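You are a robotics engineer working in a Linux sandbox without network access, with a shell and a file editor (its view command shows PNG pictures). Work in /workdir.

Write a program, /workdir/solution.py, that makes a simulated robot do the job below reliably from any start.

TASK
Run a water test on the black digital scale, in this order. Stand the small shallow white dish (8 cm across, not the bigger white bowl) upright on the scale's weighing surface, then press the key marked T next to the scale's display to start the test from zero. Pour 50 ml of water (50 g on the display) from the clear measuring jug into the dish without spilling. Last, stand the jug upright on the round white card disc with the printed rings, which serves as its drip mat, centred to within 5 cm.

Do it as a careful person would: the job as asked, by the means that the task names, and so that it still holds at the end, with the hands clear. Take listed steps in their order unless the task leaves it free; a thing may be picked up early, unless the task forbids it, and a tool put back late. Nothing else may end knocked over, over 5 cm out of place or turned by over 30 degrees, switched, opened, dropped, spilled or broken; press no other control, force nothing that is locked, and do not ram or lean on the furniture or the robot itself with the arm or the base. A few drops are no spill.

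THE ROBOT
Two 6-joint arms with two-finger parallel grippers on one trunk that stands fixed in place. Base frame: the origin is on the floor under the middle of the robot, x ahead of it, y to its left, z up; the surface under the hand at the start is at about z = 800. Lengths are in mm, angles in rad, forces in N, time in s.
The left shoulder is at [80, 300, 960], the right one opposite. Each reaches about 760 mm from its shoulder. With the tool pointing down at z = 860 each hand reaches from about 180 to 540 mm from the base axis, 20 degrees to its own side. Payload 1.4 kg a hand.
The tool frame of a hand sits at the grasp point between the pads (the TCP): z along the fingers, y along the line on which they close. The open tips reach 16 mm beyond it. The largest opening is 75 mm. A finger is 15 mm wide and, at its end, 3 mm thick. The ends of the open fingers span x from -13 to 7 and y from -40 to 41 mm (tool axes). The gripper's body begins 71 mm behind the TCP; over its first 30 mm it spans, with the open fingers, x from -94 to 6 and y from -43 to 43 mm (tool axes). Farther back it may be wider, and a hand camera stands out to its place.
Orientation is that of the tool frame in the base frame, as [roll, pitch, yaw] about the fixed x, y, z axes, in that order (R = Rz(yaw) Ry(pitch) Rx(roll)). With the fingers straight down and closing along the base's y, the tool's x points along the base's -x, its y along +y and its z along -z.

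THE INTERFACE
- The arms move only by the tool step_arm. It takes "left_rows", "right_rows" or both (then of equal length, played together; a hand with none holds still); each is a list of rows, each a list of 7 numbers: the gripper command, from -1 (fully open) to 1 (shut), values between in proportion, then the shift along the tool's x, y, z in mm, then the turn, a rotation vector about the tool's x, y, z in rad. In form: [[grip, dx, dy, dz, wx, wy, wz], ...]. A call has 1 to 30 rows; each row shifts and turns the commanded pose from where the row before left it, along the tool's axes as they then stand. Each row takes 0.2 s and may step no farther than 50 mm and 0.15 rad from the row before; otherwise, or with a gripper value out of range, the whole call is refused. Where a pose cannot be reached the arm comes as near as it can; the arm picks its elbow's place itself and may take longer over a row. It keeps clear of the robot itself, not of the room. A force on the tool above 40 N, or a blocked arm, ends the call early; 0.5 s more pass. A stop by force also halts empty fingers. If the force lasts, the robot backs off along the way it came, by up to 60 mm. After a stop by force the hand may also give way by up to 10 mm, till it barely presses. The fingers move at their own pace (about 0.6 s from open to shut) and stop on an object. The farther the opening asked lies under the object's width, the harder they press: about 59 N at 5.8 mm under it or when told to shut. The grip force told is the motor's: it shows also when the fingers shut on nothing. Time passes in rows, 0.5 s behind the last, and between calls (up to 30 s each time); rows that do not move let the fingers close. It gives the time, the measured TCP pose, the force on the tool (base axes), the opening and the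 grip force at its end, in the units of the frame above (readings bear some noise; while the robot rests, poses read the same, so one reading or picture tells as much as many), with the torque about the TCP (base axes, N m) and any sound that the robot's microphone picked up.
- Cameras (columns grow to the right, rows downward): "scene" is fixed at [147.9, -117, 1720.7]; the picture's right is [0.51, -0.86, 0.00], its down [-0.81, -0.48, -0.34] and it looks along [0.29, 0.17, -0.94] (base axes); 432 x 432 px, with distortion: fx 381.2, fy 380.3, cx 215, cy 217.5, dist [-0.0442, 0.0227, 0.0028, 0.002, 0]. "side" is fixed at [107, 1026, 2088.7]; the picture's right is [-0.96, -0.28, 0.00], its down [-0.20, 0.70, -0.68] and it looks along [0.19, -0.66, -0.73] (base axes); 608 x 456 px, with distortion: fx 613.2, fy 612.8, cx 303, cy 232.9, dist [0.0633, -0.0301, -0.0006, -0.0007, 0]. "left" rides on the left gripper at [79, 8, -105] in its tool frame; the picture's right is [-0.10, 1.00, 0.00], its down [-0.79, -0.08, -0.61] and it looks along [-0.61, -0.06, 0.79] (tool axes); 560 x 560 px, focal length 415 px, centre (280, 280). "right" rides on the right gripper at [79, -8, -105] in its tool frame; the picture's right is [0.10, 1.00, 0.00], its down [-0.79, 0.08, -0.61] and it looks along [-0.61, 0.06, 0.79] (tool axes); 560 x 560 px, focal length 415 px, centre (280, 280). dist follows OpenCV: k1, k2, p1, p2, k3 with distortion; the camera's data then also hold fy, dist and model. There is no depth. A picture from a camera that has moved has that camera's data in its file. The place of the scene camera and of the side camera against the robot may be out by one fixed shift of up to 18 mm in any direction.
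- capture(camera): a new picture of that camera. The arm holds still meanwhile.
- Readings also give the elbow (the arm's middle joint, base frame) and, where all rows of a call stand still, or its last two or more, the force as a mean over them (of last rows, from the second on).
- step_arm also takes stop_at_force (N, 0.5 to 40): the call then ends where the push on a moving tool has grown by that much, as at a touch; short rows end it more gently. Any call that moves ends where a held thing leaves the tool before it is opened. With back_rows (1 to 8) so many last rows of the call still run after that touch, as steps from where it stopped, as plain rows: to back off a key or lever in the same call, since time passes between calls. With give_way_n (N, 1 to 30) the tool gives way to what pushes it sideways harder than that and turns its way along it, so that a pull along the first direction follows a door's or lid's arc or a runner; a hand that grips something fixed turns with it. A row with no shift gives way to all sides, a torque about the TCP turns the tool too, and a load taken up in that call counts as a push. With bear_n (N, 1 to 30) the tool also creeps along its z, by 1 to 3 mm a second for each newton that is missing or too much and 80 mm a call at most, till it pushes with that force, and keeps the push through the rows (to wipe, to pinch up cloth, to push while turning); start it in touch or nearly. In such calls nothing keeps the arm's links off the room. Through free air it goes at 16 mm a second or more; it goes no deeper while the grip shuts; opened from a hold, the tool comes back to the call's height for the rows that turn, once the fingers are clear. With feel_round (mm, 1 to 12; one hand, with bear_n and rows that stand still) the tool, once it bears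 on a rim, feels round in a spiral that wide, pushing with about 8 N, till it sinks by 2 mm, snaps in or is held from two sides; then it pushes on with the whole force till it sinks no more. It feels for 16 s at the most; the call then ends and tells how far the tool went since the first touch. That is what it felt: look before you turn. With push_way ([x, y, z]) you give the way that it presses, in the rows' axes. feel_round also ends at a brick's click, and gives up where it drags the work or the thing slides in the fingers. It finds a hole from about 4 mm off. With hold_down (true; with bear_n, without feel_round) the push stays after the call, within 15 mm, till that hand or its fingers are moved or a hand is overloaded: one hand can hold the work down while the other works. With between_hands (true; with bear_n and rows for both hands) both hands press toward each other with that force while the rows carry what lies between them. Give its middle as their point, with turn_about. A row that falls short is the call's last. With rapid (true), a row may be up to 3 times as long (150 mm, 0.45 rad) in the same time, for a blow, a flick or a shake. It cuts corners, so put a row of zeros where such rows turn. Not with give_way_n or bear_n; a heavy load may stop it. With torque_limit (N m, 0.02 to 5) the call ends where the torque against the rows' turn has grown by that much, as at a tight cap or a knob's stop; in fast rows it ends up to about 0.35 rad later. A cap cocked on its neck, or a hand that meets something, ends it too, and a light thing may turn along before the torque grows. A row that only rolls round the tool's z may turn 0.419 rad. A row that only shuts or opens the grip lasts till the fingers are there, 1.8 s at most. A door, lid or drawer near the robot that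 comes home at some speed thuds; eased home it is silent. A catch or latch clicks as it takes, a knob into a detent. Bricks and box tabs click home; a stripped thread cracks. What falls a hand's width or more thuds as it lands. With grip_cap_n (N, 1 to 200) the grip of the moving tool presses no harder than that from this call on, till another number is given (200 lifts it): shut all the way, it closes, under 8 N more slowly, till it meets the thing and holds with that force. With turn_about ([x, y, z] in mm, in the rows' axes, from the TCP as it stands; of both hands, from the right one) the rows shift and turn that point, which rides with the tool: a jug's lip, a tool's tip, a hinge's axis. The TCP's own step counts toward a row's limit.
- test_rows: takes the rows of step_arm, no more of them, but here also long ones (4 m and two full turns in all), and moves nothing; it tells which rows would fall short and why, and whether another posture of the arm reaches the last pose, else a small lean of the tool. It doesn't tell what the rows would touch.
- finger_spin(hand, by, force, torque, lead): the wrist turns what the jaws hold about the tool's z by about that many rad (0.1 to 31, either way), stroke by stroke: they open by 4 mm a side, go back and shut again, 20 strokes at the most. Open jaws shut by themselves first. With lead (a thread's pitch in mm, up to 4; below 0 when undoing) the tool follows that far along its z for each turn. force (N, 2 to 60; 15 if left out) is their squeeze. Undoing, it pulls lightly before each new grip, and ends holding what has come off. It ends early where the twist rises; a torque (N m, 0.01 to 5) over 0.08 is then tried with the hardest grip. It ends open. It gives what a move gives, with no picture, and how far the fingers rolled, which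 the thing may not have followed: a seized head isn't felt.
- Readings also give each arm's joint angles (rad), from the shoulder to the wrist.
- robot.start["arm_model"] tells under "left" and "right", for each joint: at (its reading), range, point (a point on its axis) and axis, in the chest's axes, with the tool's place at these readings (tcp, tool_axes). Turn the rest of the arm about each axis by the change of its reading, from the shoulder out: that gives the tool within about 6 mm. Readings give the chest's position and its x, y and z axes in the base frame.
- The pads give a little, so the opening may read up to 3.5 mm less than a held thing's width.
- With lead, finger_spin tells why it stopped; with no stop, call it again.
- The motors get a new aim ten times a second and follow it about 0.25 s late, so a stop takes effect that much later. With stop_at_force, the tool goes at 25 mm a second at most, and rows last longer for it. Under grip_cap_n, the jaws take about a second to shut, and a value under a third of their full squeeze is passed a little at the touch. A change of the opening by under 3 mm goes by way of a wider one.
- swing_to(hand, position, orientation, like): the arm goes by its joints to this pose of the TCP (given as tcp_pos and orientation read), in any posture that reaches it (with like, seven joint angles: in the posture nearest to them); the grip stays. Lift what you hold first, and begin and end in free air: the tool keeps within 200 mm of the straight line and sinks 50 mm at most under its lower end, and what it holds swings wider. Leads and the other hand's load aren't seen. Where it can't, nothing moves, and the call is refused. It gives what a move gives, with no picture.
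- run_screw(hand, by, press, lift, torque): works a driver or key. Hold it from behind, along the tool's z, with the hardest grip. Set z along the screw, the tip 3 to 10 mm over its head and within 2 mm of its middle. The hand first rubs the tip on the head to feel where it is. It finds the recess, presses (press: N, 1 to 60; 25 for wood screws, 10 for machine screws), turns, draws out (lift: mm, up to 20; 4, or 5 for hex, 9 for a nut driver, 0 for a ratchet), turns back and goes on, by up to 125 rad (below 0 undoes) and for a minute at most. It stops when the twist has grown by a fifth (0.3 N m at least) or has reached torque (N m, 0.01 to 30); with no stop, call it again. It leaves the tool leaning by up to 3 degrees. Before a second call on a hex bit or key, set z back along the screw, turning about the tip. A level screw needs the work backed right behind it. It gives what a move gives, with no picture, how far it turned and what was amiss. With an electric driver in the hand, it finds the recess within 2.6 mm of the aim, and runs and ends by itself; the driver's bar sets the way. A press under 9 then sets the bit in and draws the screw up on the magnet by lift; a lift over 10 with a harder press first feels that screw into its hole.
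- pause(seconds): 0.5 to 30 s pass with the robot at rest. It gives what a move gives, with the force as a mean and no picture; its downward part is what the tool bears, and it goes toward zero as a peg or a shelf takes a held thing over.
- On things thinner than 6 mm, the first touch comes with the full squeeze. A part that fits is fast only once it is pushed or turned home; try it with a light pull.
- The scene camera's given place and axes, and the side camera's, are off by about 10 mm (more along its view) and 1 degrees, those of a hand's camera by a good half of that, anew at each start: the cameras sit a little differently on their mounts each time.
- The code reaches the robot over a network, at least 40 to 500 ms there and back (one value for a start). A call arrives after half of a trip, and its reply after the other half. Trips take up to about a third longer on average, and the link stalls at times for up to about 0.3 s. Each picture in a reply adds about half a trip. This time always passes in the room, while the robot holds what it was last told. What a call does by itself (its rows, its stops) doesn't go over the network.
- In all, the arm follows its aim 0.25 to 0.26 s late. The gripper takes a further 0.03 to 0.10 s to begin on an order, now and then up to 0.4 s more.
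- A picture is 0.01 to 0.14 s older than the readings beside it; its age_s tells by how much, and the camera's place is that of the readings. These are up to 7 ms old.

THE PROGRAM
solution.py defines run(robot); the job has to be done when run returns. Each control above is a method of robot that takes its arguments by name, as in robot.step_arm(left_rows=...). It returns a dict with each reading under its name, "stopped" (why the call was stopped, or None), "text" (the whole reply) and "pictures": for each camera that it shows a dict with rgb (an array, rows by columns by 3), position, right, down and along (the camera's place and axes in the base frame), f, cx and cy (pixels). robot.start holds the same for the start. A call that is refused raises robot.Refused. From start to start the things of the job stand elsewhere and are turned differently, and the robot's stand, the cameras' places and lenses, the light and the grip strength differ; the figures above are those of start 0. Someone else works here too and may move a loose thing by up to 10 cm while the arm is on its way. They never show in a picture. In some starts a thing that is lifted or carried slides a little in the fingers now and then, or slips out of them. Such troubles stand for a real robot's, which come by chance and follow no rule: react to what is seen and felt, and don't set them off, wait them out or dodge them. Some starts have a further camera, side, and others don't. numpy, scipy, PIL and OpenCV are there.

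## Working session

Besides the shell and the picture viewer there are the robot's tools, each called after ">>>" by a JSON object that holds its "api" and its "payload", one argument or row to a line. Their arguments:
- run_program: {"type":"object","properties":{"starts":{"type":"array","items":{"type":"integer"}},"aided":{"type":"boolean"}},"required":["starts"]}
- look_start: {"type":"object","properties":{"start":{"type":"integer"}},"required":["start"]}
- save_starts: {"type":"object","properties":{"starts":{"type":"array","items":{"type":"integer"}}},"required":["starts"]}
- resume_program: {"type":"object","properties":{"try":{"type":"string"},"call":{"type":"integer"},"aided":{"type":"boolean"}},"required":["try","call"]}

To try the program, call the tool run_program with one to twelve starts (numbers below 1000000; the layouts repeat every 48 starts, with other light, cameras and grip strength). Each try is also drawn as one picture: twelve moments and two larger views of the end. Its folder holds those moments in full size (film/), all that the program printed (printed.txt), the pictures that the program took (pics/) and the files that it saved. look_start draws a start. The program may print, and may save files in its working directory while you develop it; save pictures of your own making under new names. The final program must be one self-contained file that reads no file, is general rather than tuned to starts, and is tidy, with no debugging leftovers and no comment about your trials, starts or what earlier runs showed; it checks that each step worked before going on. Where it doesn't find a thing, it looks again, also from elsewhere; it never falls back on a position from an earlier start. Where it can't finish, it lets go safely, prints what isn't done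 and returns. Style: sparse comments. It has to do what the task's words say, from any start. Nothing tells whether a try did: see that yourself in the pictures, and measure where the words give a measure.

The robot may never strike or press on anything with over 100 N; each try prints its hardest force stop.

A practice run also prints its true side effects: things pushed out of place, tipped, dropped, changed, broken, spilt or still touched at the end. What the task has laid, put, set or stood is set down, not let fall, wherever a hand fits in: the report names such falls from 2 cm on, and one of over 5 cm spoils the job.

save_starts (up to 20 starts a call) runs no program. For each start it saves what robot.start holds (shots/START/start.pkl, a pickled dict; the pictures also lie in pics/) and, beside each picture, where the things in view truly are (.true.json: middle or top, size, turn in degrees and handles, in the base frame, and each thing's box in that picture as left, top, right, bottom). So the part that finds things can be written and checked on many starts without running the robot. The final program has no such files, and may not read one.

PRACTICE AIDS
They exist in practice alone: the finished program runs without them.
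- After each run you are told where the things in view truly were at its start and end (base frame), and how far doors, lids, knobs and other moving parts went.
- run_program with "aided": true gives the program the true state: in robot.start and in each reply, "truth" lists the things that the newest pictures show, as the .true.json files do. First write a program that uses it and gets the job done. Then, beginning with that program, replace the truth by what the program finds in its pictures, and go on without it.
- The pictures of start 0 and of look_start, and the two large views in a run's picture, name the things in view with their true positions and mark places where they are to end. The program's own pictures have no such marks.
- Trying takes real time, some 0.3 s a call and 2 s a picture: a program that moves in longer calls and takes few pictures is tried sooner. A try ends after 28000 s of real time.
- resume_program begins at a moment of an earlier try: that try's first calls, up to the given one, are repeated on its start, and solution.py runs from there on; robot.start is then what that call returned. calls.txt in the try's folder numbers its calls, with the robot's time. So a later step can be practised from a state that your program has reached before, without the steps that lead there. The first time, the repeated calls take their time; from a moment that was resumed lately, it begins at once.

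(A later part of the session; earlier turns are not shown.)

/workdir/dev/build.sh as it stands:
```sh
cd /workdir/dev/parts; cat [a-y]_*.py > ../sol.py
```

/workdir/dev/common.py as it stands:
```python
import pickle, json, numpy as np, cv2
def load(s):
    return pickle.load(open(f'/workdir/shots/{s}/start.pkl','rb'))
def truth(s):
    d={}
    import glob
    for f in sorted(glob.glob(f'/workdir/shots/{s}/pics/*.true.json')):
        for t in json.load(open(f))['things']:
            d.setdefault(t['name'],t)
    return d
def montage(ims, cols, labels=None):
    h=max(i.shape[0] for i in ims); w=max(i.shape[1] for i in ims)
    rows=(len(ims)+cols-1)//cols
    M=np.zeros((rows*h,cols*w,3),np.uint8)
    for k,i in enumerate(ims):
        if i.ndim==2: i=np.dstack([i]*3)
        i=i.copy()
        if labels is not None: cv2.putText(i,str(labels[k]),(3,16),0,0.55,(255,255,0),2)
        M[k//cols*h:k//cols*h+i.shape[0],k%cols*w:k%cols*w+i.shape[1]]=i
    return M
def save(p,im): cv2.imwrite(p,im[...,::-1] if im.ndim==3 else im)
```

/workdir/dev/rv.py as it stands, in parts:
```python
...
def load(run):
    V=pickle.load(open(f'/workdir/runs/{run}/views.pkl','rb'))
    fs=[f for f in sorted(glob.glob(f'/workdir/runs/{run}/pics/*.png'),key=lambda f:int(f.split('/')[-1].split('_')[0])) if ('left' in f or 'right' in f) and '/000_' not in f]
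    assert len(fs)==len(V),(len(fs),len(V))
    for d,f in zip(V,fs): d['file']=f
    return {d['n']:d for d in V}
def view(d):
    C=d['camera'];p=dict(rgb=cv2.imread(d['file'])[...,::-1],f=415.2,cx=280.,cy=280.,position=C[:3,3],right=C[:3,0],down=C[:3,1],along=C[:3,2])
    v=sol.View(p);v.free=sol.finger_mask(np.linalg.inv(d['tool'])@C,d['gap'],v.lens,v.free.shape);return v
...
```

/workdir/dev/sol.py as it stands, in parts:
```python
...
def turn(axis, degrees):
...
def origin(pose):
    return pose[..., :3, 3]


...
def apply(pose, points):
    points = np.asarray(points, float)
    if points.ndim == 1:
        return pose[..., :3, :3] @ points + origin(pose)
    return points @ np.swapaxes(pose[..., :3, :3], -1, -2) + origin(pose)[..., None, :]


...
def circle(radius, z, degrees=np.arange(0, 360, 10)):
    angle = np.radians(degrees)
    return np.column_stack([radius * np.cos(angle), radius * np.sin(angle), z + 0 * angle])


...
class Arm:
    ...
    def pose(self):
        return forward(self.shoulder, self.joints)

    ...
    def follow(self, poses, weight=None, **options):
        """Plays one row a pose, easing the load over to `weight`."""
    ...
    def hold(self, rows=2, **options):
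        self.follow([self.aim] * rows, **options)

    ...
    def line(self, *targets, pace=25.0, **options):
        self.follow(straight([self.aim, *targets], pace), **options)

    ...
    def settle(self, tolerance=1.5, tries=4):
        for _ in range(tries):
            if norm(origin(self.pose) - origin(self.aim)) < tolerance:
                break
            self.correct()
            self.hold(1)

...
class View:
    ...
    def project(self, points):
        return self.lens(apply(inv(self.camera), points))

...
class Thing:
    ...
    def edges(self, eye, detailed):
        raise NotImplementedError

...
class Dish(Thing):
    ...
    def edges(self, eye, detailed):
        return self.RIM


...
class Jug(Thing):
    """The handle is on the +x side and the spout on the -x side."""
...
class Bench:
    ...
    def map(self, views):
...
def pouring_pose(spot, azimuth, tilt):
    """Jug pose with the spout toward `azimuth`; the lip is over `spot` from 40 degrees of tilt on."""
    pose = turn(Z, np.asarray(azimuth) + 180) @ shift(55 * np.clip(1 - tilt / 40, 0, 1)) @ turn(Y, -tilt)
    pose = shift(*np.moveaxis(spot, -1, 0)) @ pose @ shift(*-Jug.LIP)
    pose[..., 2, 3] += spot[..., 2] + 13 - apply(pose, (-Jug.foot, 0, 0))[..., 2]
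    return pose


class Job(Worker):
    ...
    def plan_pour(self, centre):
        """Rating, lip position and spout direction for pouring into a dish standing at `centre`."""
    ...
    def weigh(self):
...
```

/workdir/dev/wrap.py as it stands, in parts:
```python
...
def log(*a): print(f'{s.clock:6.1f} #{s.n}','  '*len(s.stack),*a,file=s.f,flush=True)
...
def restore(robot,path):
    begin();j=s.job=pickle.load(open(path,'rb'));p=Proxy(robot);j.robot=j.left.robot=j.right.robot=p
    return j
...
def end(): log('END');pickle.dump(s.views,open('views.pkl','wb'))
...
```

```bash
cd /workdir; cat dev/parts/c_view.py; cat dev/zoom.py dev/rv.py dev/ed.py
```

```text
# ---------------------------------------------------------------- pictures

FINGERTIPS = np.array([[4.0, 40.0, TIP], [4.0, -40.0, TIP]])


def sample(image, pixels):
    """Image values at pixel places of any shape; 0 outside."""
    flat = pixels.reshape(-1, 2).astype(np.float32)
    padded = np.resize(flat, (-(-len(flat) // 512), 512, 2))
    values = cv2.remap(image, padded, None, cv2.INTER_LINEAR)
    return values.reshape(-1, *image.shape[2:])[:len(flat)].reshape(*pixels.shape[:-1], *image.shape[2:])


def sheet(pose, half_x, half_y, step):
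    """Points of a flat patch, laid out as a picture with x up and y to the left."""
    xs, ys = (np.arange(half - step / 2, -half, -step) for half in (half_x, half_y))
    return apply(pose, grid(xs, ys, [0]).T).reshape(len(xs), len(ys), 3)


def finger_mask(mount, gap, project, shape):
    """1 where the hand's own fingers do not hide the picture."""
    mask = np.ones(shape, np.uint8)
    for part in hand_parts(gap):
        pixels = project(apply(inv(mount), part))
        cv2.fillConvexPoly(mask, cv2.convexHull(pixels.astype(np.int32)), 0)
    return cv2.erode(mask, np.ones((25, 25), np.uint8), borderValue=1)


class View:
    """A picture with the place of its camera."""

    def __init__(self, picture, arm=None):
        self.rgb, self.arm = np.asarray(picture["rgb"], np.float32), arm
        self.focal = np.array([picture["f"], picture.get("fy", picture["f"])])
        self.centre = np.array([picture["cx"], picture["cy"]])
        self.distortion = picture.get("dist")
        self.given = camera_pose(*(picture[name] for name in ("position", "right", "down", "along")))
        self.free = np.ones(self.rgb.shape[:2], np.uint8)
        if arm:
            self.joints = arm.joints - arm.offset
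            self.free = finger_mask(arm.mount, arm.gap, self.lens, self.free.shape)
        self.slopes = {}

    @property
    def camera(self):
        if not self.arm:
            return self.given
        return forward(self.arm.shoulder, self.joints + self.arm.offset) @ self.arm.mount

    def lens(self, local):
        flat = local[..., :2] / np.maximum(local[..., 2:], 1.0)
        if self.distortion is not None:
            k1, k2, p1, p2, k3 = self.distortion
            x, y = flat[..., :1], flat[..., 1:]
            r = np.minimum(x * x + y * y, 1.0)
            flat = flat * (1 + r * (k1 + r * (k2 + r * k3))) + np.concatenate(
                [2 * p1 * x * y + p2 * (r + 2 * x * x), 2 * p2 * x * y + p1 * (r + 2 * y * y)], -1)
        return np.clip(flat * self.focal + self.centre, -5000, 5000)

    def project(self, points):
        return self.lens(apply(inv(self.camera), points))

    def colours(self, points):
        """Colours at points in the room, and whether the picture shows them."""
        pixels = self.project(points)
        return sample(self.rgb, pixels), sample(self.free, pixels) > 0

    def slope(self, mix, blur):
        """Gradient of a mix of the log colours, squashed so that any clear edge is near 1."""
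        if (mix, blur) not in self.slopes:
            image = np.log(cv2.GaussianBlur(self.rgb, (0, 0), blur) + 12) @ np.float32(mix)
            slope = np.dstack(np.gradient(image)[::-1]) * np.float32(2.5 * blur)
            self.slopes[mix, blur] = slope / (norm(slope, axis=-1, keepdims=True) + np.float32(0.08))
        return self.slopes[mix, blur]


def wooden(colours):
    red, green, blue = np.moveaxis(colours, -1, 0)
    return (red > 1.22 * blue) & (red > green) & (green > blue) & (red > 50)


def bare_wood(view, points):
    """Which points of a sheet show the bench's own colour in this view."""
    colours, shown = view.colours(points)
    if view.arm:
        shown &= norm(points - origin(view.camera), axis=-1) < 700
    typical = shown & wooden(colours)
    if not typical.any():
        return typical
    logs = np.log(cv2.GaussianBlur(colours, (0, 0), 0.7) + 8)
    red, green, blue = np.moveaxis(logs - np.median(logs[typical], axis=0), -1, 0)
    return shown & (np.abs(red - blue - 0.04) < 0.22) & (np.abs(red + blue - 2 * green) < 0.12) & (red > -0.8)


def fingertip_pixels(views):
    """Where the tips of the open fingers show; they are what stays dark in all the pictures."""
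    image = np.percentile([view.rgb.mean(-1) for view in views], 75, axis=0)
    dark = (image < 0.55 * np.median(image[:180])).astype(np.uint8)
    labels = cv2.connectedComponents(cv2.morphologyEx(dark, cv2.MORPH_OPEN, np.ones((3, 3), np.uint8))[:330])[1]
    tips = []
    for pad in apply(inv(nominal_mount(views[0].arm.hand)), FINGERTIPS * [1, 1.1, -0.6]):
        column, row = views[0].lens(pad).astype(int)
        window = labels[row - 15:row + 15, column - 25:column + 25]
        rows, columns = np.nonzero(labels == np.bincount(window[window > 0], minlength=1).argmax())
        tips.append((columns[rows < rows.min() + 6].mean(), rows.min()))
    return np.array(tips)


class Calibration:
    """Finds the joint offsets and camera mounts that make the bench's grain agree in all views."""

    AREA = sheet(shift(550, 0, TABLE), 320, 520, 1.0)
    SPREAD = np.tile([0.5, 0.3, 0.4, 2.5, 2.5, 2.5, 4, 4, 8, 0.4, 0.4, 0.4, 1.5, 1.5, 1.5], 2)

    def __init__(self, arms):
        self.arms, self.values = arms, np.zeros(30)
        self.views, self.features, self.links, self.tips = [], [], [], {}

    def add(self, view):
        colours, shown = view.colours(self.AREA)
        near = norm(self.AREA - origin(view.camera), axis=-1) < 620
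        mask = cv2.erode((shown & near & wooden(colours)).astype(np.uint8), np.ones((11, 11), np.uint8))
        grain = np.log(colours.mean(-1) + 5)
        grain = np.clip(128 + 900 * (grain - cv2.GaussianBlur(grain, (0, 0), 8)), 0, 255)
        keys, codes = cv2.SIFT_create(contrastThreshold=0.008).detectAndCompute(grain.astype(np.uint8), mask)
        if len(keys) < 30:
            return
        points = sample(self.AREA, np.array([key.pt for key in keys]))
        rays = apply(inv(view.camera), points)
        rays /= rays[:, 2:]
        for index, (other_points, other_rays, other_codes) in enumerate(self.features):
            pairs = np.array([(m.queryIdx, m.trainIdx) for m, second in
                              cv2.BFMatcher().knnMatch(codes, other_codes, k=2)
                              if m.distance < 0.8 * second.distance], int).reshape(-1, 2)
            pairs = pairs[norm(points[pairs[:, 0]] - other_points[pairs[:, 1]], axis=1) < 110]
            if len(pairs) < 14:
                continue
            agree = cv2.findHomography(points[pairs[:, 0], :2], other_points[pairs[:, 1], :2], cv2.RANSAC, 1.2)[1]
            pairs = pairs[np.flatnonzero(agree)]
            if len(pairs) >= 14:
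                pairs = pairs[np.linspace(0, len(pairs) - 1, min(len(pairs), 30)).astype(int)]
                self.links += [(len(self.views), index, *rays[a], *other_rays[b]) for a, b in pairs]
        self.views.append(view)
        self.features.append((points, rays, codes))

    def fit(self):
        """Updates the arms; returns the typical disagreement that is left, in pixels."""
        links = np.array(self.links)
        ends = [(links[:, 0].astype(int), links[:, 2:5]), (links[:, 1].astype(int), links[:, 5:8])]
        joints = np.array([view.joints for view in self.views])
        is_left = np.array([view.arm.hand == "left" for view in self.views])[:, None, None]

        def geometries(values):
            return [true_geometry(hand, part) for hand, part in zip(SIDE, values.reshape(2, -1))]

        def misses(values):
            cameras = np.where(is_left, *(forward(shoulder, joints + offset) @ mount
                                          for shoulder, offset, mount in geometries(values)))
            result = []
            for (a, ray), (b, other_ray) in (ends, ends[::-1]):
                way = np.einsum("nij,nj->ni", cameras[a, :3, :3], ray)
                point = origin(cameras[a]) + way * ((TABLE - cameras[a, 2, 3]) / way[:, 2])[:, None]
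                local = np.einsum("nji,nj->ni", cameras[b, :3, :3], point - origin(cameras[b]))
                result.append((local[:, :2] / local[:, 2:] - other_ray[:, :2]) * self.views[0].focal)
            return np.vstack(result)

        def residuals(values, weight):
            tips = [self.views[0].lens(apply(inv(mount), FINGERTIPS)) - self.tips[hand]
                    for hand, (_, _, mount) in zip(SIDE, geometries(values))]
            return np.r_[(misses(values) * weight).ravel(), 2 * np.arcsinh(np.ravel(tips) / 2), values / self.SPREAD]

        for reach in (30, 10, 3, 1.5, 1.5):
            weight = 0.2 / np.hypot(1, norm(misses(self.values), axis=1, keepdims=True) / reach)
            self.values = least_squares(residuals, self.values, args=(weight,), x_scale=self.SPREAD, max_nfev=4).x
        for hand, part in zip(SIDE, self.values.reshape(2, -1)):
            self.arms[hand].adopt(part)
        return np.median(norm(misses(self.values), axis=1))

import rv,sol,cv2,numpy as np,sys
from common import *
ims=[];L=[];sc=sol.Scale()
for a in sys.argv[1:]:
    run,ns=a.split(':');V=rv.load(run);P=None
    for n in map(int,ns.split(',')):
        d=V[n];v=rv.view(d);P,_=sc.refine([v],d['poses']['scale'],sc.slides)
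        c=v.project(d['poses']['dish'][:3,3]+[0,-25,35]);im=cv2.getRectSubPix(v.rgb,(160,160),tuple(map(float,c)))
        ims.append(cv2.resize(np.clip(255*(im/255)**.75,0,255).astype(np.uint8),(256,256),interpolation=cv2.INTER_CUBIC));L.append(f'{n} {sc.read(v,P)}g')
save('m.png',montage(ims,5,L))
"views of a logged run"
import pickle,glob,cv2,numpy as np,sol,sv,sys
from common import save,montage
class A: pass
def load(run):
    V=pickle.load(open(f'/workdir/runs/{run}/views.pkl','rb'))
    fs=[f for f in sorted(glob.glob(f'/workdir/runs/{run}/pics/*.png'),key=lambda f:int(f.split('/')[-1].split('_')[0])) if ('left' in f or 'right' in f) and '/000_' not in f]
    assert len(fs)==len(V),(len(fs),len(V))
    for d,f in zip(V,fs): d['file']=f
    return {d['n']:d for d in V}
def view(d):
    C=d['camera'];p=dict(rgb=cv2.imread(d['file'])[...,::-1],f=415.2,cx=280.,cy=280.,position=C[:3,3],right=C[:3,0],down=C[:3,1],along=C[:3,2])
    v=sol.View(p);v.free=sol.finger_mask(np.linalg.inv(d['tool'])@C,d['gap'],v.lens,v.free.shape);return v
TH={'dish':sol.Dish(),'disc':sol.Disc(),'scale':sol.Scale(),'jug':sol.Jug()}
def true(d,n):
    if n in('dish','jug'):
        t=d['T']['dip dish' if n=='dish' else 'measuring jug']
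        if n=='dish': return sol.shift(*t['centre'][:2],t['centre'][2]-15)
        return sol.shift(*t['centre'])@sol.turn(2,t['yaw'])@sol.turn(1,-t['tilt'])@sol.shift(-14.7,0,-72.5)
    return sv.truepose(d['T'],n)
if __name__=='__main__':
    # rv.py cols size thing run:n,n,n ...
    ims=[];L=[]
    for a in sys.argv[4:]:
        run,ns=a.split(':');V=load(run)
        for n in ns.split(','):
            d=V[int(n)];v=view(d);im=v.rgb.astype(np.uint8).copy()
            if sys.argv[3] in TH: im=sv.draw(v,TH[sys.argv[3]],true(d,sys.argv[3]))
            k=int(sys.argv[2]);ims.append(cv2.resize(im,(k,k),interpolation=cv2.INTER_AREA));L.append(run[9:]+':'+n)
    save('m.png',montage(ims,int(sys.argv[1]),L))
def sub(f,a,b,n=1):
    f='/workdir/dev/parts/'+f;s=open(f).read();assert a in s,(f,a);open(f,'w').write(s.replace(a,b,n))
def cut(f,a,b,new):
    f='/workdir/dev/parts/'+f;s=open(f).read();i=s.index(a);j=s.index(b,i) if b else len(s);open(f,'w').write(s[:i]+new+s[j:])
```

```bash
cd /workdir; cat > dev/exp.py <<'E'
import sol,numpy as np,time
from sol import *
import wrap as W
def make(snap,beyond,dz,top,rate,hold):
    def run(robot):
        j=W.restore(robot,snap);arm=j.right
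        _,spot,az=j.plan_pour(origin(j.dish.pose))
        spot=origin(j.dish.pose)+apply(turn(Z,az),(beyond,0,dz))
        def tip(*t): arm.follow([pouring_pose(spot,az,x)@arm.grip for x in t])
        arm.line(pouring_pose(spot+[0,0,-dz],az,40)@arm.grip,pouring_pose(spot,az,46)@arm.grip,pace=4);arm.settle(1,3);j.weigh()
        W.log('lip',apply(arm.pose@inv(arm.grip),Jug.LIP),'dish',origin(j.dish.pose),az)
        tip(*np.arange(46,top+.01,rate));t0=time.process_time()
        for k in range(hold):
            if j.weigh()>=46: break
        W.log('cpu',time.process_time()-t0,k)
        tip(top-3,top-6);j.weigh();j.weigh();j.weigh();arm.hold(8);j.weigh()
        tip(*range(46,19,-3));j.weigh()
        W.end()
    return run
E
sh dev/build.sh; cat runs/018_start9/log.txt | tail -70
```

```text
   0.0 #0  prepare
  15.1 #4    survey
  73.1 #48      cal 0.79 [-0.1 -0.2 -0.3  0.5 -0.9  0.3  0.5 -0.2  0.7 -0.1  0.1  0.1 -0.3  0.2 -2.2 -0.3 -0.2 -0.1  1.9 -3.1 -2.5  1.8  0.9  2.4  0.2  0.2 -0.   0.3 -0.2 -0.7]
  73.1 #49      search scale 0.88 err [-3.4 -8.4  0.8]
  73.1 #49      search scale 0.80 err [-4.4  1.9  0.2]
  73.1 #49      search dish 0.79 err [ -3.3 -12.3   0. ] tilt 0/0
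  73.1 #49      search dish 0.77 err [-3.3  1.   0. ] tilt 0/0
  73.1 #49      search disc 0.81 err [ 0.3 -7.3  0. ] tilt 0/0
  73.1 #49      search disc 0.82 err [-3.4  1.4  0. ] tilt 0/0
  73.1 #49      search jug 0.49 err [  7.9 -11.5   0.5] tilt 0/0 yaw -1
  73.1 #49      search jug 0.55 err [ 1.4 -1.   0.5] tilt 0/0 yaw 0
  73.1 #49  place_dish
  73.1 #49    locate left dish
  95.3 #52      search dish 0.82 err [-2.   0.3  0. ] tilt 0/0
  95.3 #52    grasp left dish  left
  98.8 #54        refine dish 0.84 err [-1.8 -0.1  0. ] tilt 0/0
 100.5 #56        refine dish 0.80 err [-0.6 -1.3  0. ] tilt 0/0
 102.0 #58        refine dish 0.75 err [ 0.2 -2.   0. ] tilt 0/0
 103.6 #60        refine dish 0.76 err [ 1.  -2.6  0. ] tilt 0/0
 107.0 #63      settled off [ 0.1 -0.2 -0.5] [-0.   0.1  0.4] gap 30.0
 110.1 #64      opening 0 off [ 0.1  0.  -0.6] [-0.   0.1  0.5] gap 10.4 held err [ 1.2 -0.4 -1.6] tilt 0/2 [799.0, 832.0]
 111.8 #65    grasped off [-0.2  0.1 -0.7] [0.1 0.3 0.5] gap 10.4 held err [ 0.9 -0.3 -1.9] tilt 0/2 [799.0, 832.0]
 117.3 #66    carried off [ 0.1 -0.5  5.2] [-0.1 -0.3  0.1] gap 10.0 held err [-1.2  3.6  0.4] tilt 0/5 [837.0, 874.0]
 118.5 #68      fit dish 0.67 err [ 0.  -0.4 -1.9] tilt 3/5
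 118.5 #68    measured off [ 0.1 -0.4  5.1] [-0.1 -0.3  0.1] gap 10.0 held err [ 0.  -0.4 -1.9] tilt 3/5 [837.0, 874.0]
 118.5 #68    set_down left 
 120.3 #69      carried off [-2.1  0.2 -2.6] [ 0.2  0.4 -0. ] gap 10.0 held err [ 0.5 -0.8 -2.9] tilt 0/2 [831.0, 864.0]
 121.2 #70      settled off [ 0.8 -0.6  1.5] [-0.2 -0.4  0.1] gap 10.0 held err [ 0.5 -0.7 -4.1] tilt 0/1 [836.0, 869.0]
 127.4 #73        opening 30.0 off [-1.1 -1.1  1.7] [-0.1  0.1 -0.1] gap 29.8
 129.9 #74      released ['err [ 1.6 -2.   0. ] tilt 0/0']
 129.9 #74    locate left dish
 132.9 #77      search dish 0.79 err [-4.1  2.3  0. ] tilt 0/0
 132.9 #77  tare
 132.9 #77    watch
 135.9 #80      search scale 0.93 err [-2.7  1.2  0.2]
 141.5 #84    settled off [ 0.1 -0.4  0.8] [-0.  -0.2 -0.1] gap 0.0
 144.2 #87    TEXT heard: click
 145.8 #88    watch
 148.5 #91      search scale 0.93 err [-2.7  1.6  0.6]
 148.5 #92    g 0
 148.5 #93    g 0
 148.5 #93  pour
 148.5 #93    take_jug
 154.5 #94      locate right jug 
 162.9 #100        search jug 0.52 err [ 1.9 -0.4  0.5] tilt 0/0 yaw -1
 162.9 #100      grasp right jug  left
 172.5 #105          refine jug 0.50 err [ 4.3 -4.   0.5] tilt 0/0 yaw 0
 175.0 #107          refine jug 0.50 err [ 4.3 -3.6  0.5] tilt 0/0 yaw 0
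 177.2 #109          refine jug 0.49 err [ 4.3 -3.2  0.5] tilt 0/0 yaw 0
 178.6 #111          refine jug 0.49 err [ 4.3 -3.1  0.5] tilt 0/0 yaw 0
 180.1 #113          refine jug 0.52 err [ 4.3 -3.1  0.5] tilt 0/0 yaw 0
 183.9 #117        settled off [0.7 0.3 2.6] [-0.2 -0.6  0.3] gap 36.0
 186.2 #118        opening 0 off [-0.6 -0.   3.4] [ 0.9  0.  -0.4] gap 9.8 held err [2.7 0.1 4. ] tilt 1/1 yaw -1 [800.0, 947.0]
 192.8 #120      grasped off [-2.7  0.9  3.2] [ 1.3  0.3 -0.2] gap 9.6 held err [ 1.4 -0.1  3.3] tilt 1/1 yaw -1 [799.0, 949.0]
 199.3 #121    carried off [-0.3 -1.7  7.4] [ 1.1 -0.9 -0. ] gap 9.6 held err [-2.9  0.4  2.7] tilt 1/2 yaw -1 [835.0, 986.0]
 199.3 #121    watch 
 205.7 #124      search scale 0.85 err [-4.6  4.   0.2]
 205.7 #124    search dish 0.75 err [-5.8  4.3  0. ] tilt 0/0
 205.7 #125      fit jug 0.51 err [-2.6  2.1 -3.7] tilt 2/2 yaw -2
 205.7 #125    measured off [-0.3 -1.7  7.4] [ 1.1 -0.9 -0. ] gap 9.6 held err [-2.6  2.1 -3.7] tilt 2/2 yaw -2 [835.0, 986.0]
 210.6 #127    settled off [ 0.2 -0.7  1.5] [ 0.3 -0.2  0.1] gap 9.6 held err [-2.7  2.2 -6.7] tilt 20/20 yaw -2 [832.0, 1028.0]
 210.6 #128      fit jug 0.48 err [-1.6  2.2 -3.7] tilt 18/20 yaw -0
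 210.6 #128    measured off [ 0.2 -0.7  1.5] [ 0.3 -0.2  0.1] gap 9.6 held err [-1.6  2.2 -3.7] tilt 18/20 yaw -0 [832.0, 1027.0]
 215.3 #131    settled off [0.1 0.3 0.6] [-0.1 -0.   0.1] gap 9.6 held err [ 2.6  3.8 -2.3] tilt 38/39 yaw -5 [820.0, 1043.0]
 215.3 #132      fit jug 0.42 err [-0.9  1.7 -5. ] tilt 39/39 yaw -1
 215.3 #132    measured off [0.1 0.3 0.6] [-0.1 -0.   0.1] gap 9.6 held err [-0.9  1.7 -5. ] tilt 39/39 yaw -1 [819.0, 1042.0]
 215.3 #133    g 0 aim 38.40 at 38.52 err [-0.9  1.7 -4. ] tilt 39/39 yaw -1
 215.3 #133    dose   
 215.3 #133  END
```

>>> {"api": "resume_program", "payload": {
  "try": "018_start9",
  "call": 133,
  "aided": true
}}

```text
start 9: the program ran to its end; ended at 239 s after 30 calls; force stops 0; side effects: jug is still touched; picture: runs/020_start9/film.png
truly, at the start (base frame, mm): dip dish middle [396.0, 162.0, 815.0], turned -157.0 degrees; kitchen scale pan top [608.0, 90.0, 818.0], turned -90.0 degrees; kitchen scale tare button middle [504.0, 35.0, 819.0], slid to -0.0 (shut 0.0, open 2.0); measuring jug middle [432.0, -307.0, 872.0], turned -50.0 degrees; braiding disc middle [563.0, -108.0, 801.0], turned 149.0 degrees; gift box lid middle [595.0, 305.0, 824.0], turned -86.0 degrees; gift box middle [595.0, 305.0, 815.0], turned -86.0 degrees; eye pin middle [739.0, -144.0, 801.0], turned -90.0 degrees; eye pin middle [741.0, -148.0, 801.0], turned -88.0 degrees; eye pin middle [743.0, -154.0, 801.0], turned -87.0 degrees; eye pin middle [744.0, -159.0, 801.0], turned -90.0 degrees; silver bangle middle [595.0, 480.0, 804.0], turned -90.0 degrees; crimp bead packet middle [745.0, -96.0, 802.0], turned -90.0 degrees; sponge middle [465.0, 575.0, 816.0]; eye pin bag middle [768.0, -158.0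, 801.0], turned -90.0 degrees; kitchen scale middle [590.0, 90.0, 809.0], turned -90.0 degrees
truly, at the end (base frame, mm): dip dish middle [602.0, 94.0, 833.0], turned -160.0 degrees; kitchen scale pan top [608.0, 90.0, 818.0], turned -90.0 degrees; kitchen scale tare button middle [504.0, 35.0, 819.0], slid to -0.0 (shut 0.0, open 2.0); measuring jug middle [584.0, -20.0, 924.0], turned -97.0 degrees; braiding disc middle [563.0, -108.0, 801.0], turned 149.0 degrees; kitchen scale middle [590.0, 90.0, 809.0], turned -90.0 degrees; crimp bead packet middle [745.0, -96.0, 802.0], turned -90.0 degrees; crimp tube packet middle [753.0, -18.0, 804.0], turned -90.0 degrees; drop earring middle [770.0, -70.0, 806.0], turned -90.0 degrees; eye pin bag middle [768.0, -158.0, 801.0], turned -90.0 degrees; toggle bar middle [781.0, -101.0, 802.0], turned -90.0 degrees; gift box lid middle [595.0, 305.0, 824.0], turned -86.0 degrees; earring hook middle [792.0, -78.0, 801.0], turned to 0.0 degrees (shut 0.0, open 80.0); dark bracelet last link middle [795.0, -117.0, 802.0], turned to -0.0 degrees (shut 0.0, open 100.0); eye pin bag zip middle [788.0, -160.0, 801.0], turned to -0.0 degrees (shut 0.0, open 80.0); cord hank middle [807.0, -149.0, 807.0], turned -90.0 degrees
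truly, parts that move: kitchen scale tare button slides from 0 (shut) to 2 (open) mm: -0 at the start, -0 to -0 on the way, -0 at the end; earring hook turns from 0 (shut) to 80 (open) degrees: 0 at the start, 0 to 0 on the way, 0 at the end; dark bracelet last link turns from 0 (shut) to 100 (open) degrees: -0 at the start, -0 to -0 on the way, -0 at the end; eye pin bag zip turns from 0 (shut) to 80 (open) degrees: -0 at the start, -0 to -0 on the way, -0 at the end
```

```bash
cd /workdir; cat runs/020_start9/log.txt; cat runs/020_start9/calls.txt | tail -32 | cut -c1-150; cat runs/020_start9/printed.txt
```

```text
 221.3 #3  settled off [-0.4 -0.  -0.4] [ 0.2  0.1 -0.1] gap 9.6 held err [-1.5  2.  -6. ] tilt 46/46 yaw -1 [821.0, 1048.0]
 221.3 #4  g 0 aim 46.00 at 45.78 err [-1.5  2.  -6. ] tilt 46/46 yaw -1
 221.3 #4  lip [597.5 110.5 916.4] dish [596.2  98.3 818. ] 82.3834074152956
 226.0 #6  g 14 aim 55.00 at 55.12 err [-1.7  1.3 -6.9] tilt 55/55 yaw -1
 226.0 #7  g 19 aim 55.00 at 55.12 err [-1.7  1.3 -6.9] tilt 55/55 yaw -1
 226.0 #8  g 22 aim 55.00 at 55.12 err [-1.7  1.3 -6.9] tilt 55/55 yaw -1
 226.0 #9  g 25 aim 55.00 at 55.12 err [-1.7  1.3 -6.9] tilt 55/55 yaw -1
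 226.0 #10  g 27 aim 55.00 at 55.12 err [-1.7  1.3 -6.9] tilt 55/55 yaw -1
 226.0 #11  g 30 aim 55.00 at 55.12 err [-1.7  1.3 -6.9] tilt 55/55 yaw -1
 226.0 #12  g 32 aim 55.00 at 55.12 err [-1.7  1.3 -6.9] tilt 55/55 yaw -1
 226.0 #13  g 34 aim 55.00 at 55.12 err [-1.7  1.3 -6.9] tilt 55/55 yaw -1
 226.0 #14  g 36 aim 55.00 at 55.12 err [-1.7  1.3 -6.9] tilt 55/55 yaw -1
 226.0 #15  g 37 aim 55.00 at 55.12 err [-1.7  1.3 -6.9] tilt 55/55 yaw -1
 226.0 #16  g 38 aim 55.00 at 55.12 err [-1.7  1.3 -6.9] tilt 55/55 yaw -1
 226.0 #17  g 40 aim 55.00 at 55.12 err [-1.7  1.3 -6.9] tilt 55/55 yaw -1
 226.0 #18  g 42 aim 55.00 at 55.12 err [-1.7  1.3 -6.9] tilt 55/55 yaw -1
 226.0 #19  g 43 aim 55.00 at 55.12 err [-1.7  1.3 -6.9] tilt 55/55 yaw -1
 226.0 #20  g 44 aim 55.00 at 55.12 err [-1.7  1.3 -6.9] tilt 55/55 yaw -1
 226.0 #21  g 45 aim 55.00 at 55.12 err [-1.7  1.3 -6.9] tilt 55/55 yaw -1
 226.0 #22  g 47 aim 55.00 at 55.12 err [-1.7  1.3 -6.9] tilt 55/55 yaw -1
 226.0 #22  cpu 0.7662111100000001 16
 232.4 #24  g 52 aim 49.00 at 49.65 err [-1.6  1.5 -7.6] tilt 50/50 yaw -0
 232.4 #25  g 52 aim 49.00 at 49.65 err [-1.6  1.5 -7.6] tilt 50/50 yaw -0
 232.4 #26  g 51 aim 49.00 at 49.65 err [-1.6  1.5 -7.6] tilt 50/50 yaw -0
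 235.6 #28  g 51 aim 49.00 at 49.54 err [-1.5  1.4 -7.2] tilt 50/50 yaw -1
 238.4 #30  g 51 aim 22.00 at 21.51 err [-2.   2.5 -5.5] tilt 22/22 yaw -0
 238.4 #30  END
132 215.4 s capture
133 215.8 s capture
134 219.5 s step_arm
135 220.4 s step_arm
136 221.3 s step_arm
137 221.4 s capture
138 226.0 s step_arm
139 226.2 s capture
140 226.7 s capture
141 226.9 s capture
142 227.2 s capture
143 227.5 s capture
144 227.8 s capture
145 228.2 s capture
146 228.5 s capture
147 228.8 s capture
148 229.1 s capture
149 229.4 s capture
150 229.7 s capture
151 229.9 s capture
152 230.2 s capture
153 230.5 s capture
154 230.8 s capture
155 231.2 s capture
156 232.4 s step_arm
157 232.5 s capture
158 232.8 s capture
159 233.2 s capture
160 235.6 s step_arm
161 235.8 s capture
162 238.4 s step_arm
163 238.6 s capture
```

```bash
cd /workdir/dev; python zoom.py 020_start9:4,6,7,9,12,16,22,24,28,30
```

```text
Traceback (most recent call last):
  File "/workdir/dev/zoom.py", line 5, in <module>
    run,ns=a.split(':');V=rv.load(run);P=None
                          ~~~~~~~^^^^^
  File "/workdir/dev/rv.py", line 8, in load
    assert len(fs)==len(V),(len(fs),len(V))
           ^^^^^^^^^^^^^^^
AssertionError: (24, 23)
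```

View /workdir/dev/m.png

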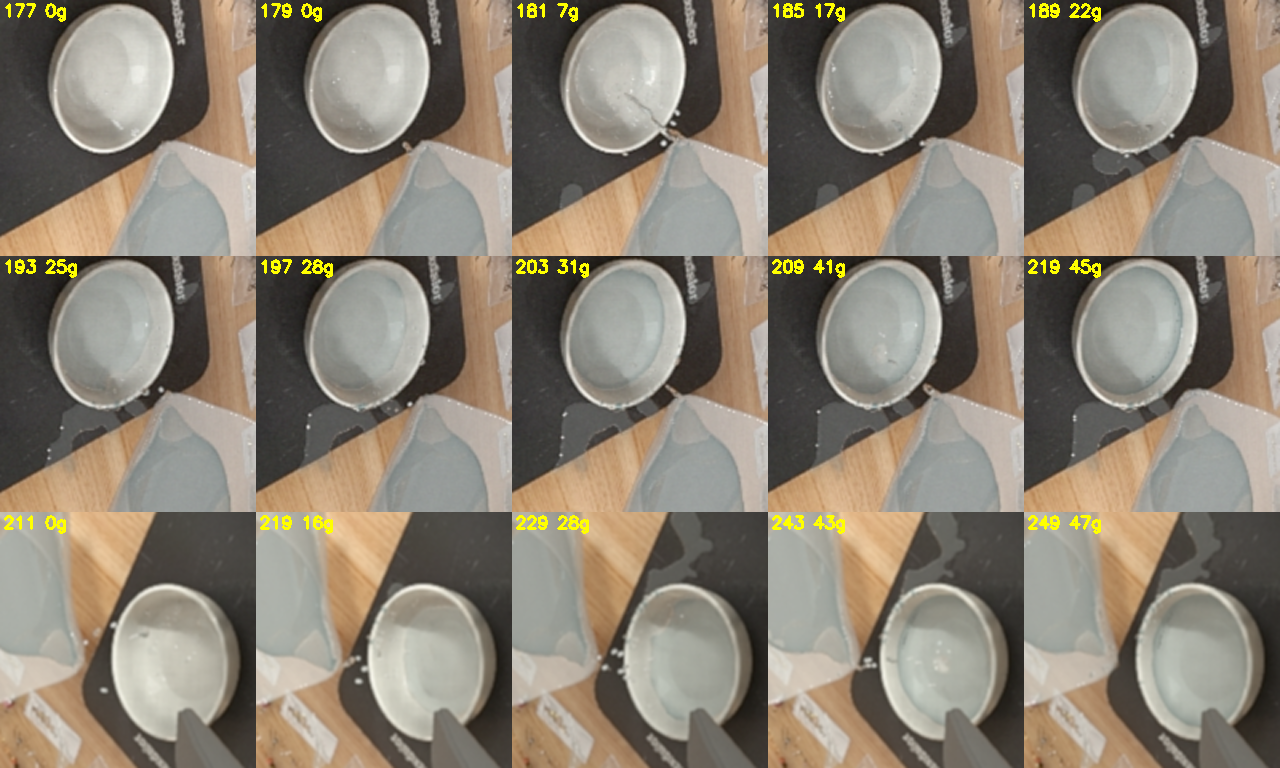

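```bash
cd /workdir/dev; ls ../runs/020_start9/pics | head -3; sed -i "s/    assert len(fs)==len(V),(len(fs),len(V))/    fs=fs[-len(V):]/" rv.py; python zoom.py 020_start9:4,6,7,9,12,16,22,24,28,30
```

```text
161_left.json
161_left.png
165_left.json
```

View /workdir/dev/m.png

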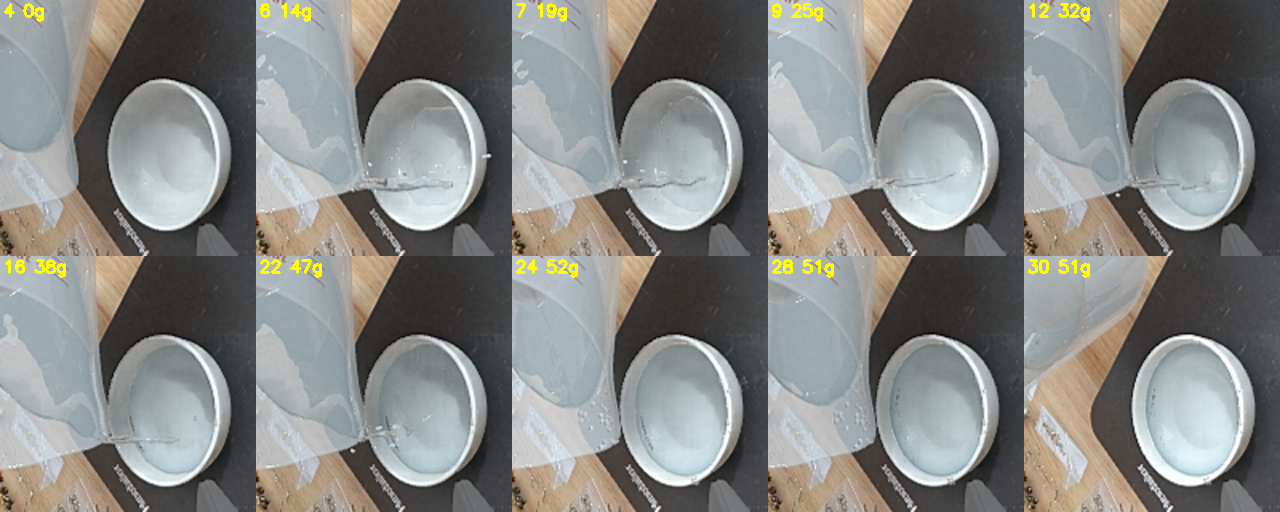

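```bash
cd /workdir; cat > solution.py <<'E'
import sys; sys.path.insert(0,'/workdir/dev')
import exp
run=exp.make('/workdir/runs/018_start9/snap133.pkl',8,0,52.5,.5,70)
E
```

```text
(no output)
```

>>> {"api": "resume_program", "payload": {
  "try": "018_start9",
  "call": 133,
  "aided": true
}}

```text
start 9: the program ran to its end; ended at 253 s after 82 calls; force stops 0; side effects: jug is still touched; picture: runs/021_start9/film.png
truly, at the start (base frame, mm): dip dish middle [396.0, 162.0, 815.0], turned -157.0 degrees; kitchen scale pan top [608.0, 90.0, 818.0], turned -90.0 degrees; kitchen scale tare button middle [504.0, 35.0, 819.0], slid to -0.0 (shut 0.0, open 2.0); measuring jug middle [432.0, -307.0, 872.0], turned -50.0 degrees; braiding disc middle [563.0, -108.0, 801.0], turned 149.0 degrees; gift box lid middle [595.0, 305.0, 824.0], turned -86.0 degrees; gift box middle [595.0, 305.0, 815.0], turned -86.0 degrees; eye pin middle [739.0, -144.0, 801.0], turned -90.0 degrees; eye pin middle [741.0, -148.0, 801.0], turned -88.0 degrees; eye pin middle [743.0, -154.0, 801.0], turned -87.0 degrees; eye pin middle [744.0, -159.0, 801.0], turned -90.0 degrees; silver bangle middle [595.0, 480.0, 804.0], turned -90.0 degrees; crimp bead packet middle [745.0, -96.0, 802.0], turned -90.0 degrees; sponge middle [465.0, 575.0, 816.0]; eye pin bag middle [768.0, -158.0, 801.0], turned -90.0 degrees; kitchen scale middle [590.0, 90.0, 809.0], turned -90.0 degrees
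truly, at the end (base frame, mm): dip dish middle [602.0, 94.0, 833.0], turned -160.0 degrees; kitchen scale pan top [608.0, 90.0, 818.0], turned -90.0 degrees; kitchen scale tare button middle [504.0, 35.0, 819.0], slid to -0.0 (shut 0.0, open 2.0); measuring jug middle [583.0, -24.0, 923.0], turned -97.0 degrees; braiding disc middle [563.0, -108.0, 801.0], turned 149.0 degrees; kitchen scale middle [590.0, 90.0, 809.0], turned -90.0 degrees; crimp bead packet middle [745.0, -96.0, 802.0], turned -90.0 degrees; crimp tube packet middle [753.0, -18.0, 804.0], turned -90.0 degrees; drop earring middle [770.0, -70.0, 806.0], turned -90.0 degrees; eye pin bag middle [768.0, -158.0, 801.0], turned -90.0 degrees; toggle bar middle [781.0, -101.0, 802.0], turned -90.0 degrees; gift box lid middle [595.0, 305.0, 824.0], turned -86.0 degrees; earring hook middle [792.0, -78.0, 801.0], turned to 0.0 degrees (shut 0.0, open 80.0); dark bracelet last link middle [795.0, -117.0, 802.0], turned to -0.0 degrees (shut 0.0, open 100.0); eye pin bag zip middle [788.0, -160.0, 801.0], turned to -0.0 degrees (shut 0.0, open 80.0); cord hank middle [807.0, -149.0, 807.0], turned -90.0 degrees
truly, parts that move: kitchen scale tare button slides from 0 (shut) to 2 (open) mm: -0 at the start, -0 to -0 on the way, -0 at the end; earring hook turns from 0 (shut) to 80 (open) degrees: 0 at the start, 0 to 0 on the way, 0 at the end; dark bracelet last link turns from 0 (shut) to 100 (open) degrees: -0 at the start, -0 to -0 on the way, -0 at the end; eye pin bag zip turns from 0 (shut) to 80 (open) degrees: -0 at the start, -0 to -0 on the way, -0 at the end
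```

```bash
cd /workdir/dev; awk '$3=="g"{printf "%s:%s ",$2,$4}' ../runs/021_start9/log.txt; echo; grep -m3 " g " ../runs/021_start9/log.txt; python zoom.py 021_start9:6,12,20,30,40,50,60,70,75,82
```

```text
#3:0 #5:0 #6:0 #7:0 #8:2 #9:2 #10:3 #11:3 #12:5 #13:5 #14:6 #15:6 #16:7 #17:7 #18:8 #19:8 #20:8 #21:9 #22:9 #23:9 #24:9 #25:10 #26:10 #27:10 #28:11 #29:11 #30:11 #31:12 #32:12 #33:12 #34:12 #35:13 #36:13 #37:13 #38:14 #39:14 #40:14 #41:15 #42:15 #43:16 #44:16 #45:16 #46:17 #47:17 #48:17 #49:17 #50:18 #51:18 #52:18 #53:19 #54:19 #55:19 #56:20 #57:20 #58:20 #59:21 #60:21 #61:21 #62:21 #63:22 #64:22 #65:22 #66:22 #67:22 #68:22 #69:22 #70:22 #71:22 #72:22 #73:22 #74:22 #76:22 #77:22 #78:22 #80:22 #82:22 
 220.2 #3  g 0 aim 46.00 at 45.60 err [-2.   1.4 -6.3] tilt 46/46 yaw -1
 223.9 #5  g 0 aim 52.50 at 53.04 err [-1.4  1.2 -5.8] tilt 53/53 yaw -0
 223.9 #6  g 0 aim 52.50 at 53.04 err [-1.4  1.2 -5.8] tilt 53/53 yaw -0Traceback (most recent call last):
  File "/workdir/dev/zoom.py", line 7, in <module>
    d=V[n];v=rv.view(d);P,_=sc.refine([v],d['poses']['scale'],sc.slides)
      ~^^^
KeyError: 75
```

View /workdir/dev/m.png

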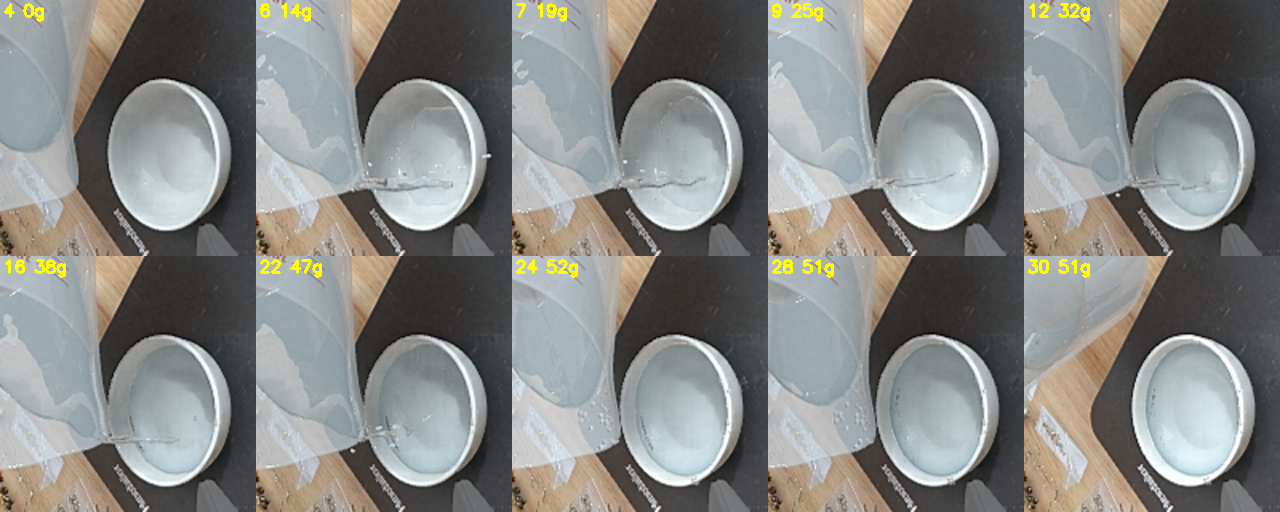

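```bash
cd /workdir/dev; python zoom.py 021_start9:6,12,20,30,40,50,60,70,76,82
```

```text
(no output)
```

View /workdir/dev/m.png

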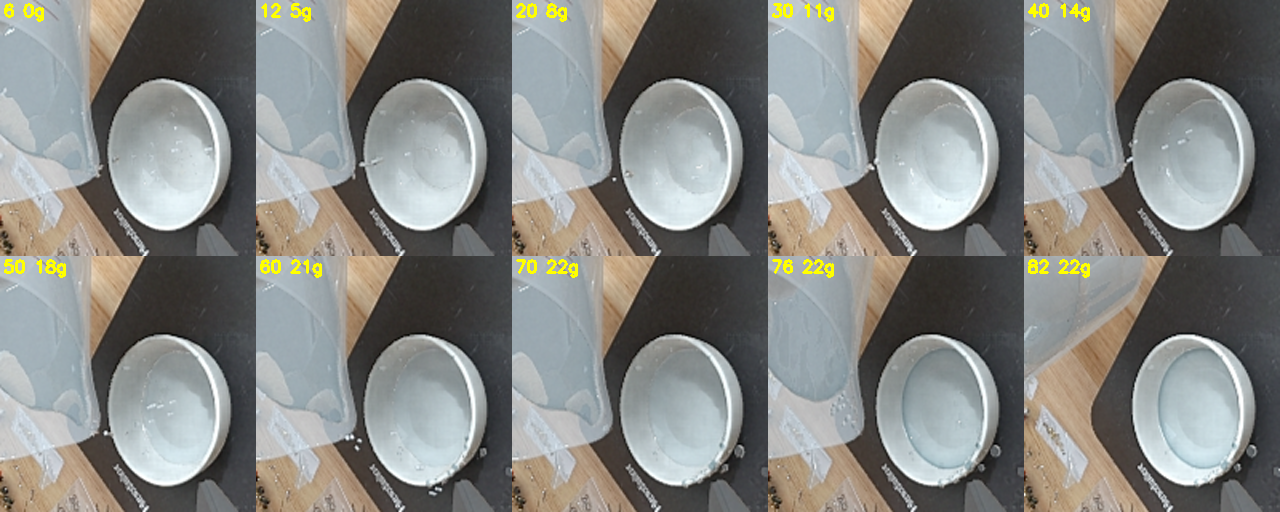

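```bash
cd /workdir/dev; cat > plumb.py <<'E'
import rv,sol,cv2,numpy as np,sys
from sol import *
from common import save,montage
ims=[];L=[];K=3
for a in sys.argv[1:]:
    run,ns=a.split(':');V=rv.load(run)
    for n in map(int,ns.split(',')):
        d=V[n];v=rv.view(d);J=d['right']@inv(d['rgrip']);D=d['poses']['dish']
        c=v.project(origin(D)+[0,-15,45]);im=cv2.resize(cv2.getRectSubPix(v.rgb,(142,142),tuple(map(float,c))),None,fx=K,fy=K,interpolation=cv2.INTER_CUBIC)
        im=np.clip(255*(np.clip(im,0,255)/255)**.8,0,255).astype(np.uint8)
        def dots(P,col,r=1):
            for p in (v.project(np.array(P))-c+71)*K: cv2.circle(im,tuple(int(x) for x in p),r,col,-1)
        dots(apply(J,Jug().edges(np.array([[300,0,300.]]),True)[0,:60,0]),(255,0,0))
        lip=apply(J,Jug.LIP);dots([[*lip[:2],z] for z in np.arange(lip[2],820,-8)],(0,0,255));dots([[*lip[:2],848]],(255,0,255),3)
        dots(apply(D,Dish.RIM[:,0]),(0,160,0));dots([apply(D,(0,0,30))],(0,160,0),3);dots([origin(D)+[0,k,30] for k in range(5,30,5)],(255,160,0),2)
        ims.append(im);L.append(str(n))
save('m.png',montage(ims,3,L))
E
python plumb.py 020_start9:6,9,16 021_start9:12,50,60
```

```text
(no output)
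```

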